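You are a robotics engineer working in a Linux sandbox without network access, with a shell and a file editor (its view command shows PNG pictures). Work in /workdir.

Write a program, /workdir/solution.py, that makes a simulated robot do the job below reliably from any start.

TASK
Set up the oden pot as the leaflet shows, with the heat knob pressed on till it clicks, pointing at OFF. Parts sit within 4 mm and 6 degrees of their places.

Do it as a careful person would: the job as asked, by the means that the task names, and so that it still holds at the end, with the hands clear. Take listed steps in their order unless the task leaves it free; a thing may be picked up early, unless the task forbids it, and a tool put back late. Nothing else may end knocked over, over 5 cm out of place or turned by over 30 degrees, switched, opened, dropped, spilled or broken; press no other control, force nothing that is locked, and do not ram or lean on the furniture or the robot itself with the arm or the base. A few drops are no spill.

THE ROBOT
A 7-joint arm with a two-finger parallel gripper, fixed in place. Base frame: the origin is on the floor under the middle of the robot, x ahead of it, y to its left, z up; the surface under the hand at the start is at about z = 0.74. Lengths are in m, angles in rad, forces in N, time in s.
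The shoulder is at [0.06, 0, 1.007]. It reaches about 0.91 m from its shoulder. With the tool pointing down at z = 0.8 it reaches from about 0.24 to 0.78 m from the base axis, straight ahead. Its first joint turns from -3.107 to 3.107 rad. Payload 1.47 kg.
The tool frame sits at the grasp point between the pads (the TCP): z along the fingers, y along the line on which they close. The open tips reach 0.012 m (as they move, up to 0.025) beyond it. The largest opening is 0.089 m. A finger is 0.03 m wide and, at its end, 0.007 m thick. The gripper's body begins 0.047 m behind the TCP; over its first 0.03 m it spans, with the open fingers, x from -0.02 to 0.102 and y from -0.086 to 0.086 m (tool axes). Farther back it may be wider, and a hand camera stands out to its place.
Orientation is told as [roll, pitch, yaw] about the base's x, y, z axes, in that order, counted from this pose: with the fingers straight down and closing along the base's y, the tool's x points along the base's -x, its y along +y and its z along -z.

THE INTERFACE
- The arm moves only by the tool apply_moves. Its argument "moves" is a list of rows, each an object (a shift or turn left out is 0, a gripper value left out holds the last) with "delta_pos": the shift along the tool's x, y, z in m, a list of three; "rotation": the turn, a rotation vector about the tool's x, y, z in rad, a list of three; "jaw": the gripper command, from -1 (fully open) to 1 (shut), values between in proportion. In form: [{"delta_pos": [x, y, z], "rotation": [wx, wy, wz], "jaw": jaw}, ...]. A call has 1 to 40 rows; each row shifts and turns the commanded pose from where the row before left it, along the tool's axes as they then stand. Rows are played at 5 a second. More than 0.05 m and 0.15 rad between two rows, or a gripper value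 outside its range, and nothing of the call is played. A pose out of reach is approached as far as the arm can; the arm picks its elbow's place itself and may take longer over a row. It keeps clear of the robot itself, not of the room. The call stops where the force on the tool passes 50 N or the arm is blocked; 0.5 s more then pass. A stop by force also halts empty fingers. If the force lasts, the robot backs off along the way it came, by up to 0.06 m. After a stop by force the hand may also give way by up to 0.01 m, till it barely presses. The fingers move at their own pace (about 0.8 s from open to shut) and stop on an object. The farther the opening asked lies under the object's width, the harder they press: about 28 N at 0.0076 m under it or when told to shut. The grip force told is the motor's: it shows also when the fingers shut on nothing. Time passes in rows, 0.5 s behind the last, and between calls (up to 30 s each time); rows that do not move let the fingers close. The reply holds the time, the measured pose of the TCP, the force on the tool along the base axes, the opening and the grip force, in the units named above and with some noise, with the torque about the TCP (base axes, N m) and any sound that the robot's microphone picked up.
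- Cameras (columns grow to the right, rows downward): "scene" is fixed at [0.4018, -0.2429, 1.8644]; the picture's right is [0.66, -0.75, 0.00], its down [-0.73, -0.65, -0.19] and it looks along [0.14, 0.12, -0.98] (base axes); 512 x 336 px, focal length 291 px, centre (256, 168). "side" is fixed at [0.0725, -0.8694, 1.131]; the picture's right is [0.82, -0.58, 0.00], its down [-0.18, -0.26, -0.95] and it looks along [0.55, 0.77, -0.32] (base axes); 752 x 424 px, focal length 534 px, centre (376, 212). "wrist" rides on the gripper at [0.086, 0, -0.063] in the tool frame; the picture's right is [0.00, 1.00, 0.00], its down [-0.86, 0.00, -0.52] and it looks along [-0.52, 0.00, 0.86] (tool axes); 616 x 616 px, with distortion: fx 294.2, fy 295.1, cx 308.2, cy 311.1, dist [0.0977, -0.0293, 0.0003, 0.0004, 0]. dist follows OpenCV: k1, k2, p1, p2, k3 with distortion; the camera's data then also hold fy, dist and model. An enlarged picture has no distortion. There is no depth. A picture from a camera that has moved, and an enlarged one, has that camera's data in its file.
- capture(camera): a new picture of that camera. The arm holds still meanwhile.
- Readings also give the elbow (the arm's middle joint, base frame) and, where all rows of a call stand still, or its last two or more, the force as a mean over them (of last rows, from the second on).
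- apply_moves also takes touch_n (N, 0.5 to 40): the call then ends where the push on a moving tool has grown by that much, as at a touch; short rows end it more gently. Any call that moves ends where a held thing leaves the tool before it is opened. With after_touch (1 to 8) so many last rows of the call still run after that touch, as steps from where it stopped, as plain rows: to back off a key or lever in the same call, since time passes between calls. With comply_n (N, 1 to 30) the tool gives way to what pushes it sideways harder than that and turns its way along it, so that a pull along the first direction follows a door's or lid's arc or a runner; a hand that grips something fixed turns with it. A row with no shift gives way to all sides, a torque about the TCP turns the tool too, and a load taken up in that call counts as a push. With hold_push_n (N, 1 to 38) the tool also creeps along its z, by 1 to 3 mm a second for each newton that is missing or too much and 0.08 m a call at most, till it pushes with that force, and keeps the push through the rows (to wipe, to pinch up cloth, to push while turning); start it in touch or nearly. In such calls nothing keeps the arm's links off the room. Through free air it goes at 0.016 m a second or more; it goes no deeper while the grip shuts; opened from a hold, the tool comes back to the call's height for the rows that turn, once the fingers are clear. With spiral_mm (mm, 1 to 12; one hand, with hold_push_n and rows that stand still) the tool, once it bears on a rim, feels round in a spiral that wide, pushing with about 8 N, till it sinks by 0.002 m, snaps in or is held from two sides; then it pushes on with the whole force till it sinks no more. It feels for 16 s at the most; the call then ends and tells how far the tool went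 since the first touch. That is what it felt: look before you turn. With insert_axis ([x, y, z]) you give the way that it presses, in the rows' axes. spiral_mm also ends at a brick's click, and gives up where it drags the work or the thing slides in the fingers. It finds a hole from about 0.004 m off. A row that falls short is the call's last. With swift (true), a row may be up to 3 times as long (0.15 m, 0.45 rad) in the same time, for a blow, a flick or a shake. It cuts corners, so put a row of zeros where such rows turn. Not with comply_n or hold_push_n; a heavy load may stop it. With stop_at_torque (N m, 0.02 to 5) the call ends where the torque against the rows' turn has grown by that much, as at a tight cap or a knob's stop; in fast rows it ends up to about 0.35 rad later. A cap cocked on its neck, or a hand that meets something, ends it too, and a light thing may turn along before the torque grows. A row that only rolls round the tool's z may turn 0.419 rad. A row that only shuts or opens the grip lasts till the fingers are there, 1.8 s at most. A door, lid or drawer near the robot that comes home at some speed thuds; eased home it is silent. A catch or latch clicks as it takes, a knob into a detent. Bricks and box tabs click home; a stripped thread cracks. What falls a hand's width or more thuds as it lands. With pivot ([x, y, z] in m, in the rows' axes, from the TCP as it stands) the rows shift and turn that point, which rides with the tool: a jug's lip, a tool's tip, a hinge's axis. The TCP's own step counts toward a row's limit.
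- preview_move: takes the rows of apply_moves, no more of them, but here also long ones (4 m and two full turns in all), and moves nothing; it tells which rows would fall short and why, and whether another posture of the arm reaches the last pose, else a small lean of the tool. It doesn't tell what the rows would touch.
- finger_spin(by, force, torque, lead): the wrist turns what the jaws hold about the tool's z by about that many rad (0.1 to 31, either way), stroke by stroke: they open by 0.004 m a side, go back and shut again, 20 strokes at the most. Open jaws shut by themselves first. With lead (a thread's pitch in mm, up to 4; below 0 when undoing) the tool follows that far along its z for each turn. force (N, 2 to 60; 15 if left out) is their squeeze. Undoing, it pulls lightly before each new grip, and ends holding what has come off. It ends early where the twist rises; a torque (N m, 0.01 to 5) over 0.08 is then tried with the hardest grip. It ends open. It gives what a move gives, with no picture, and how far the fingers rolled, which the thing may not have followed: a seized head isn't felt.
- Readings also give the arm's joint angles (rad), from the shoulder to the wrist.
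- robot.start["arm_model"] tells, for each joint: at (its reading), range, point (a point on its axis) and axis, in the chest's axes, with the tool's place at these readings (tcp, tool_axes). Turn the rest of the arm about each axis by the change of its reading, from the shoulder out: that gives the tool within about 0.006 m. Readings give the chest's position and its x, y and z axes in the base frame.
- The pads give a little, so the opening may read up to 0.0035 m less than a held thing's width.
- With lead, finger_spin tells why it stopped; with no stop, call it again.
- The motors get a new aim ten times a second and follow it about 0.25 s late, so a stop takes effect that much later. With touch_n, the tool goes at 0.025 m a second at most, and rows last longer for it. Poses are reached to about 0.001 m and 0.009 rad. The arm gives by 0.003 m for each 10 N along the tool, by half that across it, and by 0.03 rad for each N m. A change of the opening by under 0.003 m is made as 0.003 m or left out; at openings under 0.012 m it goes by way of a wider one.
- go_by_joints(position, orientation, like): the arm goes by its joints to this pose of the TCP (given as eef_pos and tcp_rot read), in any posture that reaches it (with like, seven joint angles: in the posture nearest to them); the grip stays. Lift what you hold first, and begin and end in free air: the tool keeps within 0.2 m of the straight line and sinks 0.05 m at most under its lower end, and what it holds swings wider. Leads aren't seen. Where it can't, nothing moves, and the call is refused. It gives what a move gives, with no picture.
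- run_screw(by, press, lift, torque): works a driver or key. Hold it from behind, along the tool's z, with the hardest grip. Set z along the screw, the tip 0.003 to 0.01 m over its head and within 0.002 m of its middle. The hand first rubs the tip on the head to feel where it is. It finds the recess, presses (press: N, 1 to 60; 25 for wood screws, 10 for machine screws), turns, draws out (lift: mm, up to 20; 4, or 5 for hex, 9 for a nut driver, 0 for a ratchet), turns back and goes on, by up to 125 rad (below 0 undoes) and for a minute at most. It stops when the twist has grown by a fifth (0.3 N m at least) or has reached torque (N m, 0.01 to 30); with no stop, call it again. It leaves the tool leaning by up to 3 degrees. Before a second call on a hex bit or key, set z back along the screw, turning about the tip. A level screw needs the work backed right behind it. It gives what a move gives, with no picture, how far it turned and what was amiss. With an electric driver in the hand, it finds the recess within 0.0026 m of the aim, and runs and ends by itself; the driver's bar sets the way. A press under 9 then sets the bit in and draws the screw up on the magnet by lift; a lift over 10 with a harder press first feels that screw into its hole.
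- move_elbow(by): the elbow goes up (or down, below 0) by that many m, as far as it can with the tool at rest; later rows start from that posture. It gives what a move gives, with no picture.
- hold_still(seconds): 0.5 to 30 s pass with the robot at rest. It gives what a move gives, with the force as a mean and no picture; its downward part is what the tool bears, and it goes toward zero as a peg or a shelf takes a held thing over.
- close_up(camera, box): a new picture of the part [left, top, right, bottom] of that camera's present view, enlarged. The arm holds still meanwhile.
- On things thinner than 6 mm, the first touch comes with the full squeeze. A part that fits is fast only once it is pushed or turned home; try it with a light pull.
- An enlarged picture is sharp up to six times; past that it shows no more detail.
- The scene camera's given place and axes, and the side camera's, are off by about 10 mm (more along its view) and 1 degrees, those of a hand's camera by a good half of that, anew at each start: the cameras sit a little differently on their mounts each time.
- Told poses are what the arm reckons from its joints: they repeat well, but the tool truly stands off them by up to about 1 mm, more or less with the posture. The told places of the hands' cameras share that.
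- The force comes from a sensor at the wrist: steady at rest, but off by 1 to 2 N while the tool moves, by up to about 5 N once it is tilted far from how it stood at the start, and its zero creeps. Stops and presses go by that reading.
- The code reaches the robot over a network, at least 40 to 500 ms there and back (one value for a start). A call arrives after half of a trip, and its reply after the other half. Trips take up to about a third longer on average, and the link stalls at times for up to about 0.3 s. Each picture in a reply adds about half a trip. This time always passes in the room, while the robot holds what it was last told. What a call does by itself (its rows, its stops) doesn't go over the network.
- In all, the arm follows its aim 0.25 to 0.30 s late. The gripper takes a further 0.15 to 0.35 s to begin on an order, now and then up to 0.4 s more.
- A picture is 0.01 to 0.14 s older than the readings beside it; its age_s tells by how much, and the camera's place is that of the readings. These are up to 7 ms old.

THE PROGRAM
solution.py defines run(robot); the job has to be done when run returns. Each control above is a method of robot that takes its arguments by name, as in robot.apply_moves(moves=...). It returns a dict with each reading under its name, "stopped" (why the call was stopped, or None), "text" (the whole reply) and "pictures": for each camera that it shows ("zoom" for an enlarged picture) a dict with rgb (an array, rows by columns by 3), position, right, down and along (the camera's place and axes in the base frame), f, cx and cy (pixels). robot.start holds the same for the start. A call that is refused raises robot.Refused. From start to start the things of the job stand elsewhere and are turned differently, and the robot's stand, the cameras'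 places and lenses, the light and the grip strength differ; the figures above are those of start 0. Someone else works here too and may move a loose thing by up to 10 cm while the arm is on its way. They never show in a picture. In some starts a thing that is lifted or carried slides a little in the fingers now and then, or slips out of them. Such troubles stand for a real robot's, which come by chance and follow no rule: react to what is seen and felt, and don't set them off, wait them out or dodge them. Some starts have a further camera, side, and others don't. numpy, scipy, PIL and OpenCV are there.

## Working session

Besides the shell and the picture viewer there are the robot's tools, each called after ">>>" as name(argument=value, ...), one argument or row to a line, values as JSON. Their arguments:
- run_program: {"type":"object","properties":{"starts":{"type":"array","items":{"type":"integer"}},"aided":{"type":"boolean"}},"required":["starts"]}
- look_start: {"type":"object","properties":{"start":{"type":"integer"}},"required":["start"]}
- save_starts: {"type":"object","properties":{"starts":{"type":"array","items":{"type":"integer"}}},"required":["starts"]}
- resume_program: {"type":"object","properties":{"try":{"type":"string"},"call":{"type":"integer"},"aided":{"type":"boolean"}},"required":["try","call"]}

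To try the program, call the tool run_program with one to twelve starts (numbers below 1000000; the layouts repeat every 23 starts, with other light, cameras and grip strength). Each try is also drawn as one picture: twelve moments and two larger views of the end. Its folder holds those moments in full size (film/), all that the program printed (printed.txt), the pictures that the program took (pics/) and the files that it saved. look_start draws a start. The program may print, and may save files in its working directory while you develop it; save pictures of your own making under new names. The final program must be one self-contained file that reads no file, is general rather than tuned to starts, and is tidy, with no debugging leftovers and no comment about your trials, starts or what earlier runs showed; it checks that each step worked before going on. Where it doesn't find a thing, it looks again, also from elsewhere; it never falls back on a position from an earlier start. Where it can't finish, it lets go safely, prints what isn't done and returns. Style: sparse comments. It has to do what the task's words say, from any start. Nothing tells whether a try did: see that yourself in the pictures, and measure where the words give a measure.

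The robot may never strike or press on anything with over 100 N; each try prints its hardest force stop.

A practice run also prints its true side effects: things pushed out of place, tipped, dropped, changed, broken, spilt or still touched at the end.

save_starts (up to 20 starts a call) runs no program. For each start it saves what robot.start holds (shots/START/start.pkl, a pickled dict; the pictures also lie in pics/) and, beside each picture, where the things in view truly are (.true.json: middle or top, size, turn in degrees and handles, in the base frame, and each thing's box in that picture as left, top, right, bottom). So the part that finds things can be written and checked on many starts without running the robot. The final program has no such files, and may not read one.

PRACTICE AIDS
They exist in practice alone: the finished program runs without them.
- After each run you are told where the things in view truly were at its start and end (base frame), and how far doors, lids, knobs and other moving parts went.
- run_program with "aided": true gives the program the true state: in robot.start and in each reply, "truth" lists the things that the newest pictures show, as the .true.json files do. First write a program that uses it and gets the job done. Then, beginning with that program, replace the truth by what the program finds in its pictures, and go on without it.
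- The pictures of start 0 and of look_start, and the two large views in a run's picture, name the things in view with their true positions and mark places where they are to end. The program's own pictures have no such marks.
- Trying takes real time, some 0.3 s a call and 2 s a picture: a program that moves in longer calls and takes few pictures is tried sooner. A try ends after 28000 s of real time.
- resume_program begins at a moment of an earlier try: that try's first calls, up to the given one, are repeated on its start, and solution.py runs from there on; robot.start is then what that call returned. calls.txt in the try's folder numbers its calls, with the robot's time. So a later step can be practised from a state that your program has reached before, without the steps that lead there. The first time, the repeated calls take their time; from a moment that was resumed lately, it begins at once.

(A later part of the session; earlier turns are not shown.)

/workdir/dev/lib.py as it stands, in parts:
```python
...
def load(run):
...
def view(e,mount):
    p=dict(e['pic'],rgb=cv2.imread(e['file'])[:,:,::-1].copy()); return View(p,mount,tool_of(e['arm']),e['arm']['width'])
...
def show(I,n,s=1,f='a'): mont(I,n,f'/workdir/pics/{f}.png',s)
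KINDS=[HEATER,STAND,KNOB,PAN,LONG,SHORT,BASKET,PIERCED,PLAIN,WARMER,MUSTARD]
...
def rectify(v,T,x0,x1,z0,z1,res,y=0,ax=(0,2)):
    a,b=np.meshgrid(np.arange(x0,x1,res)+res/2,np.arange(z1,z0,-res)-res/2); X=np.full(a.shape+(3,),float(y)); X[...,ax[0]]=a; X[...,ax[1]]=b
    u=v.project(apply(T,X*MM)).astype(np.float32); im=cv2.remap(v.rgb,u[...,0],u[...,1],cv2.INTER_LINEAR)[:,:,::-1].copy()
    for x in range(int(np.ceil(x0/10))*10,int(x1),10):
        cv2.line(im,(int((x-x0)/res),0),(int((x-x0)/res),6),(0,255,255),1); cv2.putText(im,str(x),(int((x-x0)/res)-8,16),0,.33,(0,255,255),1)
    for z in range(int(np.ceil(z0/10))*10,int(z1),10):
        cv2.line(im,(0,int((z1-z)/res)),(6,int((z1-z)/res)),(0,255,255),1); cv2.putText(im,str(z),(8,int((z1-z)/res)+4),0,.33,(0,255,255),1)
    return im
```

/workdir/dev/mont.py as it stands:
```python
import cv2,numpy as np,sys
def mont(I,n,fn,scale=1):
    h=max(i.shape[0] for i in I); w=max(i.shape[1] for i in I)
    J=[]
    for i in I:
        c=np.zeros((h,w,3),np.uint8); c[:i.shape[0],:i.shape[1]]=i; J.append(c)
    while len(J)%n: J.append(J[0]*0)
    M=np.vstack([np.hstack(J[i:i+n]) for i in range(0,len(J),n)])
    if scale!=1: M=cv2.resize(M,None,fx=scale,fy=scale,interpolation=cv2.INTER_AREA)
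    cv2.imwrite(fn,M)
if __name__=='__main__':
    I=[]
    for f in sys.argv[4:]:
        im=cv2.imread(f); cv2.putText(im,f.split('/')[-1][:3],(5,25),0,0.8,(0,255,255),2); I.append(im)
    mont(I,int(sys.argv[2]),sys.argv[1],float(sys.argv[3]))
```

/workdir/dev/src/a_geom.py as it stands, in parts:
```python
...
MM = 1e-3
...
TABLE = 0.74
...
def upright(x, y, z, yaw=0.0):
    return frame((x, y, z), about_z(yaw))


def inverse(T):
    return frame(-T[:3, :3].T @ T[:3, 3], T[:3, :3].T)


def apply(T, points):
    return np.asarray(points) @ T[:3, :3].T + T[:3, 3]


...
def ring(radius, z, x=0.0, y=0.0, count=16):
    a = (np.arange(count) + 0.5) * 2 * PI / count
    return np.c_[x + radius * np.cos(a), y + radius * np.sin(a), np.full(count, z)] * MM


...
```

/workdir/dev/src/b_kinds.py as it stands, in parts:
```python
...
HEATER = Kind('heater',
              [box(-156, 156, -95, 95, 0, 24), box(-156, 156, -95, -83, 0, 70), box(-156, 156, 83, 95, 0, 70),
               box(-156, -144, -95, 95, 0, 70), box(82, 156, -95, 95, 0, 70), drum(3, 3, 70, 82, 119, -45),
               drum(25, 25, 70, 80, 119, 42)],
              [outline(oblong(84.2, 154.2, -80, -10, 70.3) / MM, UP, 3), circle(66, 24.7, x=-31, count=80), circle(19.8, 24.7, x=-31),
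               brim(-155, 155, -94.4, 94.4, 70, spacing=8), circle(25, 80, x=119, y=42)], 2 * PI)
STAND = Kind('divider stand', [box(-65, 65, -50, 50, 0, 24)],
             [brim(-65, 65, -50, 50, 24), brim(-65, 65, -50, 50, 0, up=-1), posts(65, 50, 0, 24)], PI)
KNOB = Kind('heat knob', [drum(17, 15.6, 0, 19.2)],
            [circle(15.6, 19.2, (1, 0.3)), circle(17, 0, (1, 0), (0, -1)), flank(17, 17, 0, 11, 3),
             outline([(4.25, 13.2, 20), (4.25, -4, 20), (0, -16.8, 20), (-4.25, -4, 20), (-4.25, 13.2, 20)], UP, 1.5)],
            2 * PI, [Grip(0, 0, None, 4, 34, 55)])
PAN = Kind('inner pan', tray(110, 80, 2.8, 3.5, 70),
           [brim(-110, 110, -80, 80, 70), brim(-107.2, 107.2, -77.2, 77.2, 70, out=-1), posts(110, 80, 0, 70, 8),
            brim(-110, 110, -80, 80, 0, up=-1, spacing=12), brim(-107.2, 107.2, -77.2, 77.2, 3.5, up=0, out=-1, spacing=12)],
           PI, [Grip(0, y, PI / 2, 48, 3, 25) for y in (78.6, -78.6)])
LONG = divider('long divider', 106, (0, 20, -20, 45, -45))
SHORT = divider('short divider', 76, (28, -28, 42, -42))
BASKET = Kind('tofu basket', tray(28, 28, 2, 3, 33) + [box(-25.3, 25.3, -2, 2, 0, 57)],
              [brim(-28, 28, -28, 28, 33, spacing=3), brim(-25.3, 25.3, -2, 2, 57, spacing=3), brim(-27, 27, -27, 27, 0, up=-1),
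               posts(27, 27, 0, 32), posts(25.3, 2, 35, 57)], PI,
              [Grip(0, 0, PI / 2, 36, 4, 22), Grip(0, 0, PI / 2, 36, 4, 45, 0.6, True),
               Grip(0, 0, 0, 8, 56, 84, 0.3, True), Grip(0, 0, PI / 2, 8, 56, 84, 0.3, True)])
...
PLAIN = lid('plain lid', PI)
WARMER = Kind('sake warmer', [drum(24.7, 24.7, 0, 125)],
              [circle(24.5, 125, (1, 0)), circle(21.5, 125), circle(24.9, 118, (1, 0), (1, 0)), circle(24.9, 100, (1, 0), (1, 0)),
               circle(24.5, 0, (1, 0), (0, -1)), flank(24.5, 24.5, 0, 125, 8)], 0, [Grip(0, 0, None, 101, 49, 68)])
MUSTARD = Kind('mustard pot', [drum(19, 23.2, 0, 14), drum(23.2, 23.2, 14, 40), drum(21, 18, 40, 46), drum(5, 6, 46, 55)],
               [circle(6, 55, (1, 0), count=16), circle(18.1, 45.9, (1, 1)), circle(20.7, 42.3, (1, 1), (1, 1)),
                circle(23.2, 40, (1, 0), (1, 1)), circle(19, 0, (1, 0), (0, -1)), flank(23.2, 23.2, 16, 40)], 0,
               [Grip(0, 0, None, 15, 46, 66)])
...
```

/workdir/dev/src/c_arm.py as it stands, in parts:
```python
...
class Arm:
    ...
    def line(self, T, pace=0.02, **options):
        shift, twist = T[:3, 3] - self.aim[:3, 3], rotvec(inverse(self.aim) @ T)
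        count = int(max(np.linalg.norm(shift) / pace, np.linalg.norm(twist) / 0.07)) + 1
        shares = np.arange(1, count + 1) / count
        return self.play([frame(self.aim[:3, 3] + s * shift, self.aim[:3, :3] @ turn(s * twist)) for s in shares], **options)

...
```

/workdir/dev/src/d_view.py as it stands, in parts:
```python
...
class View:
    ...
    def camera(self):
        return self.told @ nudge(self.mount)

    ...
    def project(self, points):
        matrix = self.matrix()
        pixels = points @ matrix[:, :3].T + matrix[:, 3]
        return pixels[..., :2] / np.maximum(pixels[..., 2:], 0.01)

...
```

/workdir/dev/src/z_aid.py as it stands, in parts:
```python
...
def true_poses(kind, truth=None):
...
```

View /workdir/pics/a.png

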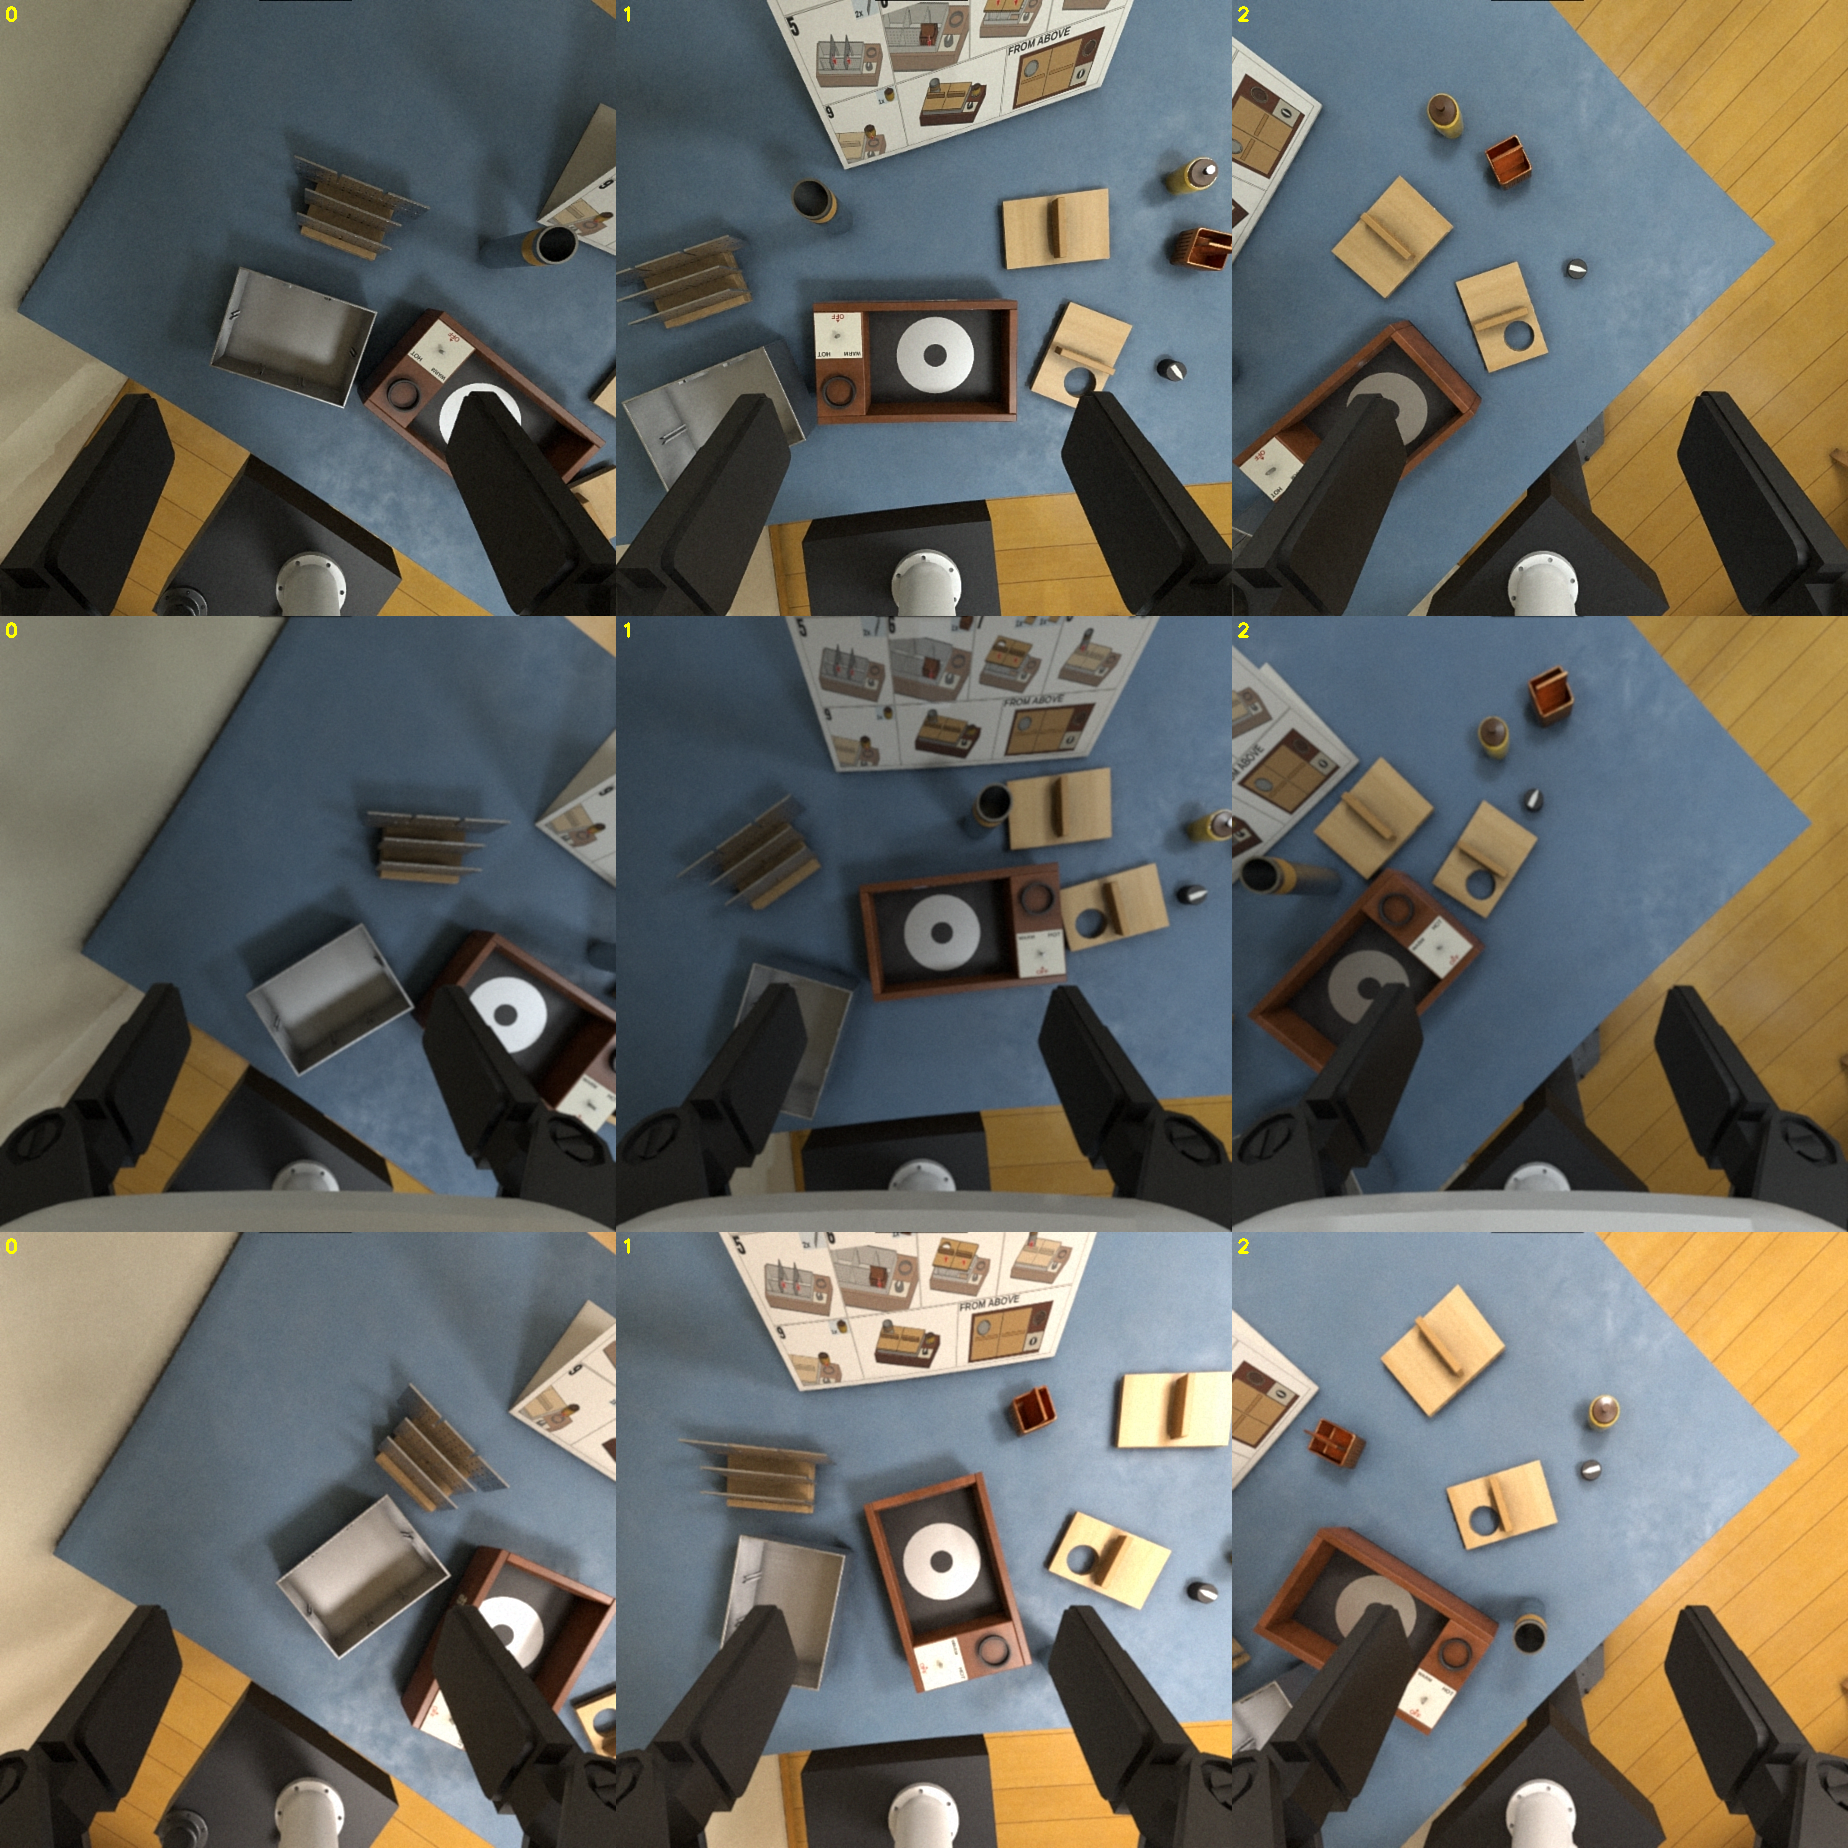

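View /workdir/start0/pics/000_scene.png

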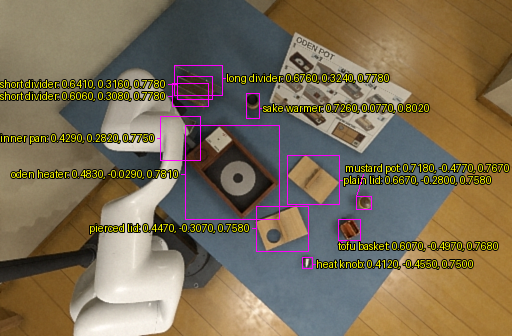

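```bash
cd /workdir/dev && rm -f ../pics/a.png && cat > t5.py <<'E'
from lib import *
cals=pickle.load(open('cals.pkl','rb'))
def grid(x0,x1,y0,y1,z,n=5): return np.array([[x,y,z] for x in np.linspace(x0,x1,n) for y in np.linspace(y0,y1,n)])*MM
S={'h_wood':(HEATER,np.vstack([grid(-140,140,89,89,70),grid(-140,140,-89,-89,70),grid(90,150,0,8,70)])),'h_plate':(HEATER,grid(90,148,-74,-16,70)),'h_disc':(HEATER,ring(42,25,-31)),
'h_floor':(HEATER,grid(45,60,-50,50,24)),'pan':(PAN,grid(-90,90,-60,60,40)),'lid':(PLAIN,grid(-45,45,-70,70,14)),'stand':(STAND,grid(-55,55,-45,45,24)),'long':(LONG,grid(-95,95,0,0,45)),'basket':(BASKET,grid(-22,22,-22,22,25)),
'must_top':(MUSTARD,ring(12,47)),'must_body':(MUSTARD,ring(22,25)),'knob':(KNOB,ring(11,19)),'warm_band':(WARMER,ring(24,109)),'warm_body':(WARMER,ring(24,50)),'warm_in':(WARMER,ring(12,125))}
D={k:[] for k in S}; D['table']=[]
for run in cals:
    P=load(run)
    for e in P[:3]:
        v=view(e,cals[run]); L=np.log(cv2.GaussianBlur(v.rgb.astype(np.float32),(0,0),1)+12)
        F=np.dstack([L[...,0]-L[...,2],L[...,1]-(L[...,0]+L[...,2])/2,L.mean(2)])
        blue=F[...,0]<-.15; t=np.median(F[blue],0); F-=t
        if e['i']==1: print(run,t.round(2),np.exp(t[2]).round())
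        D['table']+=list(F[cv2.erode(blue.astype(np.uint8),np.ones((5,5)))>0][::500])
        eye=v.camera()[:3,3]
        for k,(kind,pts) in S.items():
            for T,_ in true_poses(kind,e['truth']):
                p=pts
                if 'body' in k or 'band' in k: p=pts[(pts[:,:2]*(apply(inverse(T),eye)-pts)[:,:2]).sum(1)>0.002]
                if not len(p): continue
                u=v.project(apply(T,p)).round().astype(int); u=u[((u>0)&(u<[616,370])).all(1)]
                D[k]+=list(F[u[:,1],u[:,0]])
img=np.full((700,1100,3),255,np.uint8); rng=np.random.default_rng(1)
for k,d in D.items():
    d=np.array(d); print('%-10s'%k,len(d),*[np.percentile(d[:,i],[5,25,50,75,95]).round(2) for i in range(3)])
for s in range(23):
    T=json.load(open(f'../shots/{s}/pics/000_scene.true.json')); T=T if isinstance(T,list) else T['things']
    try:
        st=true_poses(STAND,T)[0][0]; print(s,[(apply(inverse(st),p[:3,3])[:2]/MM).round().tolist() for k in (LONG,SHORT) for p,_ in true_poses(k,T)],end='; ')
    except Exception as x: print(s,'none',end='; ')
E
python t5.py
```

```text
012_start0 [-0.27  0.03  4.78] 120.0
013_start1 [-0.2   0.02  4.74] 114.0
013_start2 [-0.22  0.01  4.73] 113.0
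013_start3 [-0.19  0.04  4.79] 121.0
013_start4 [-0.27  0.04  4.82] 124.0
013_start5 [-0.33  0.02  4.41] 83.0
013_start7 [-0.22  0.02  4.87] 130.0
013_start8 [-0.17  0.01  4.76] 116.0
013_start11 [-0.19  0.01  5.02] 151.0
h_wood     598 [0.68 0.84 0.98 1.1  1.18] [-0.09 -0.08 -0.06 -0.05 -0.02] [-0.69 -0.56 -0.4  -0.14  0.1 ]
h_plate    177 [0.38 0.39 0.4  0.41 0.43] [0.   0.01 0.01 0.02 0.02] [0.25 0.46 0.59 0.75 0.81]
h_disc     151 [0.27 0.3  0.33 0.37 0.46] [-0.02 -0.02 -0.01 -0.01  0.01] [-0.14  0.27  0.47  0.61  0.85]
h_floor    173 [0.31 0.34 0.37 0.39 0.47] [-0.04 -0.03 -0.02 -0.01  0.  ] [-1.17 -0.99 -0.75 -0.59 -0.18]
pan        211 [0.3  0.34 0.38 0.45 0.57] [-0.02 -0.01 -0.01  0.01  0.03] [-0.41 -0.21  0.03  0.22  0.43]
lid        457 [0.61 0.72 0.8  0.85 1.14] [0.03 0.05 0.06 0.08 0.1 ] [-0.56  0.13  0.24  0.39  0.53]Traceback (most recent call last):
  File "/workdir/dev/t5.py", line 26, in <module>
    d=np.array(d); print('%-10s'%k,len(d),*[np.percentile(d[:,i],[5,25,50,75,95]).round(2) for i in range(3)])
                                                          ~^^^^^
IndexError: too many indices for array: array is 1-dimensional, but 2 were indexed
```

```bash
cd /workdir/dev && sed -i 's/    d=np.array(d); print/    if not len(d): continue\n    d=np.array(d); print/' t5.py && python t5.py | tail -n +16; python - <<'E'
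import json
T=json.load(open('/workdir/shots/3/pics/000_scene.true.json')); print(str(T)[:900])
E
```

```text
long       450 [0.07 0.17 0.44 0.62 0.69] [-0.02 -0.01 -0.    0.02  0.03] [-0.68 -0.5  -0.42 -0.31 -0.16]
basket     354 [0.94 1.23 1.54 1.81 2.05] [-0.33 -0.12 -0.04 -0.01  0.02] [-1.63 -1.32 -0.9  -0.56 -0.22]
must_top   247 [0.34 0.51 0.66 0.84 0.96] [-0.04 -0.04 -0.03 -0.02  0.  ] [-0.73 -0.51 -0.25  0.03  0.48]
must_body  97 [0.28 0.51 0.69 0.86 0.93] [0.02 0.06 0.1  0.15 0.18] [-0.53 -0.42 -0.29 -0.11  0.03]
knob       263 [0.26 0.3  0.32 0.33 0.36] [-0.02 -0.02 -0.01 -0.01 -0.  ] [-0.49 -0.35 -0.2   0.17  0.54]
warm_band  81 [0.72 0.9  1.09 1.14 1.17] [0.04 0.08 0.13 0.14 0.15] [-0.64 -0.45 -0.3  -0.18 -0.04]
warm_body  99 [-0.05 -0.02  0.    0.04  0.21] [-0.02 -0.    0.    0.01  0.02] [-0.78 -0.54 -0.43 -0.35 -0.17]
warm_in    242 [0.23 0.27 0.31 0.43 0.57] [-0.02 -0.    0.01  0.03  0.06] [-1.76 -1.48 -1.35 -1.2  -0.9 ]
table      7700 [-0.03 -0.02 -0.    0.01  0.04] [-0.01 -0.    0.    0.    0.01] [-0.35 -0.11  0.    0.12  0.29]
0 none; 1 [[1.0, 38.0], [-0.0, -34.0], [-0.0, 2.0]]; 2 [[0.0, 38.0], [-0.0, -34.0], [1.0, 2.0]]; 3 none; 4 none; 5 none; 6 [[0.0, 38.0], [-0.0, -34.0], [1.0, 2.0]]; 7 none; 8 none; 9 none; 10 none; 11 none; 12 none; 13 none; 14 [[1.0, 38.0], [-0.0, -33.0], [1.0, 2.0]]; 15 none; 16 [[-0.0, 37.0], [-0.0, -34.0], [0.0, 2.0]]; 17 [[-0.0, 37.0], [0.0, -34.0], [1.0, 2.0]]; 18 none; 19 none; 20 none; 21 none; 22 none; {'time_s': 0.0, 'things': [{'name': 'oden heater', 'centre': [0.483, 0.099, 0.781], 'size': [0.312, 0.19, 0.082], 'yaw': -86.0, 'tilt': 0, 'foot_top_z': [0.74, 0.822], 'box': [186, 117, 311, 236]}, {'name': 'inner pan', 'centre': [0.434, 0.428, 0.775], 'size': [0.22, 0.16, 0.07], 'yaw': 44.0, 'tilt': 0, 'foot_top_z': [0.74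, 0.81], 'box': [128, 75, 190, 151]}, {'name': 'long divider', 'centre': [0.72, 0.26, 0.778], 'size': [0.212, 0.003, 0.056], 'yaw': -63.0, 'tilt': 4, 'foot_top_z': [0.75, 0.806], 'box': [232, 73, 299, 101]}, {'name': 'short divider', 'centre': [0.656, 0.227, 0.778], 'size': [0.152, 0.003, 0.056], 'yaw': -63.0, 'tilt': 4, 'foot_top_z': [0.75, 0.806], 'box': [234, 97, 283, 119]}, {'name': 'short divider', 'centre': [0.688, 0.243, 0.778], 'size': [0.152, 0.003, 0.056], 'yaw': -63.0, 'tilt': 4, 'foot_top_z': [0.75, 0.806], 'box': [238, 86, 286, 108]}, {'name': 'tofu basket'
```

```bash
cd /workdir/dev && rm -f ../pics/a.png && cat > t6.py <<'E'
from lib import *
cals=pickle.load(open('cals.pkl','rb'))
for run in ['012_start0','013_start8','013_start11']:
    P=load(run); out=[]
    for e in [e for e in P if e['call']=='capture'][::3]:
        v=view(e,cals[run]); L=np.log(cv2.GaussianBlur(v.rgb.astype(np.float32),(0,0),1)+12)
        F=np.dstack([L[...,0]-L[...,2],L[...,1]-(L[...,0]+L[...,2])/2,L.mean(2)])[:400:4,::4].reshape(-1,3)
        lo=np.percentile(F[:,0],8); t=np.median(F[F[:,0]<lo+.08],0); out.append('%.2f/%.0f'%(t[0],np.exp(t[2])))
    print(run,*out)
I=[]
for run in ['012_start0','013_start1','013_start11']:
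    P=load(run)
    for e in P[:2]:
        v=view(e,cals[run]); t=[t for t in e['truth'] if 'leaflet' in t['name']]
        if not t: continue
        t=t[0]; print(t); T=upright(*t['centre'][:2],TABLE,np.radians(t['yaw'])); img=v.rgb[:,:,::-1].copy()
        sx,sy,sz=np.array(t['size'])/2
        for a,b in [((-sx,-sy,0),(sx,-sy,0)),((-sx,sy,0),(sx,sy,0)),((-sx,-sy,0),(-sx,sy,0)),((sx,-sy,0),(sx,sy,0))]:
            u=v.project(apply(T,np.array([a,b]))).astype(int); cv2.line(img,tuple(u[0]),tuple(u[1]),(0,255,0),1)
        I.append(img[:400])
show(I,3)
E
python t6.py
```

```text
012_start0 -0.25/87 -0.30/113 -0.28/138 -0.30/139 -0.26/87 -0.24/89 -0.29/110 -0.24/91 -0.30/114 -0.25/107 -0.26/92 -0.25/101 -0.25/98 -0.29/137 -0.28/100 -0.29/125 -0.28/113 -0.28/119 -0.28/113 -0.26/101 -0.27/135 -0.28/134 -0.27/102
013_start8 -0.14/87 -0.18/102 -0.16/126 -0.19/130 -0.18/96 -0.13/84 -0.16/111 -0.13/84 -0.16/102 -0.13/88 -0.16/109 -0.14/99 -0.16/110 -0.16/127 -0.17/91 -0.19/123 -0.14/81 -0.18/119 -0.18/124 -0.18/125 -0.13/137 -0.17/117 -0.15/109 -0.19/136 -0.18/127 -0.17/126 -0.17/107
013_start11 -0.18/120 -0.21/162 -0.18/164 -0.19/177 -0.22/127 -0.18/116 -0.18/165 -0.18/127 -0.18/124 -0.19/153 -0.19/137 -0.18/115 -0.19/187 -0.19/173Traceback (most recent call last):
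  File "/workdir/dev/t6.py", line 21, in <module>
    show(I,3)
    ~~~~^^^^^
  File "/workdir/dev/lib.py", line 23, in show
    def show(I,n,s=1,f='a'): mont(I,n,f'/workdir/pics/{f}.png',s)
                             ~~~~^^^^^^^^^^^^^^^^^^^^^^^^^^^^^^^^
  File "/workdir/dev/mont.py", line 3, in mont
    h=max(i.shape[0] for i in I); w=max(i.shape[1] for i in I)
ValueError: max() iterable argument is empty
```

View /workdir/pics/a.png

```text
The path /workdir/pics/a.png does not exist. Please provide a valid path.
```

```bash
cd /workdir/dev && python - <<'E'
from lib import *
for run in ['012_start0','013_start1','013_start11']:
    P=load(run); print([ (e['i'],t) for e in P for t in e.get('truth',[]) if not any(t['name'].endswith(k.name) for k in KINDS if k is not STAND)][:2])
for s in range(23):
    for c in ('scene','side','wrist'):
        f=f'../shots/{s}/pics/000_{c}.true.json'
        if os.path.exists(f):
            for t in json.load(open(f))['things']:
                if 'leaf' in t['name']: print(s,c,t['centre'],t['size'],t['yaw'],end=' | ')
E
```

```text
[(5, {'name': 'divider stand', 'centre': [0.639, 0.316, 0.752], 'size': [0.13, 0.1, 0.024], 'yaw': -76.0, 'tilt': 0, 'foot_top_z': [0.74, 0.764]}), (6, {'name': 'divider stand', 'centre': [0.639, 0.316, 0.752], 'size': [0.13, 0.1, 0.024], 'yaw': -76.0, 'tilt': 0, 'foot_top_z': [0.74, 0.764]})]
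[(3, {'name': 'divider stand', 'centre': [0.666, 0.206, 0.752], 'size': [0.13, 0.1, 0.024], 'yaw': -95.0, 'tilt': 0, 'foot_top_z': [0.74, 0.764]}), (4, {'name': 'divider stand', 'centre': [0.666, 0.206, 0.752], 'size': [0.13, 0.1, 0.024], 'yaw': -95.0, 'tilt': 0, 'foot_top_z': [0.74, 0.764]})]
[(3, {'name': 'divider stand', 'centre': [0.69, 0.198, 0.752], 'size': [0.13, 0.1, 0.024], 'yaw': -100.0, 'tilt': 0, 'foot_top_z': [0.74, 0.764]}), (4, {'name': 'divider stand', 'centre': [0.69, 0.198, 0.752], 'size': [0.13, 0.1, 0.024], 'yaw': -100.0, 'tilt': 0, 'foot_top_z': [0.74, 0.764]})]
```

```bash
cd /workdir/dev && rm -f ../pics/a.png && cat > t6.py <<'E'
from lib import *
cals=pickle.load(open('cals.pkl','rb'))
I=[]
for run in ['012_start0','013_start11']:
    P=load(run)
    for e in P[:3]:
        v=view(e,cals[run]); I.append(rectify(v,upright(0,0,TABLE),700,1100,-300,400,1.2,0,(0,1)))
        I[-1]=I[-1]
show(I,6)
E
sed -i 's/for x in range(int(np.ceil(x0\/10))\*10,int(x1),10)/k=10 if res<.6 else 50\n    for x in range(int(np.ceil(x0\/k))*k,int(x1),k)/; s/for z in range(int(np.ceil(z0\/10))\*10,int(z1),10)/for z in range(int(np.ceil(z0\/k))*k,int(z1),k)/' lib.py
python t6.py
```

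```text
(no output)
```

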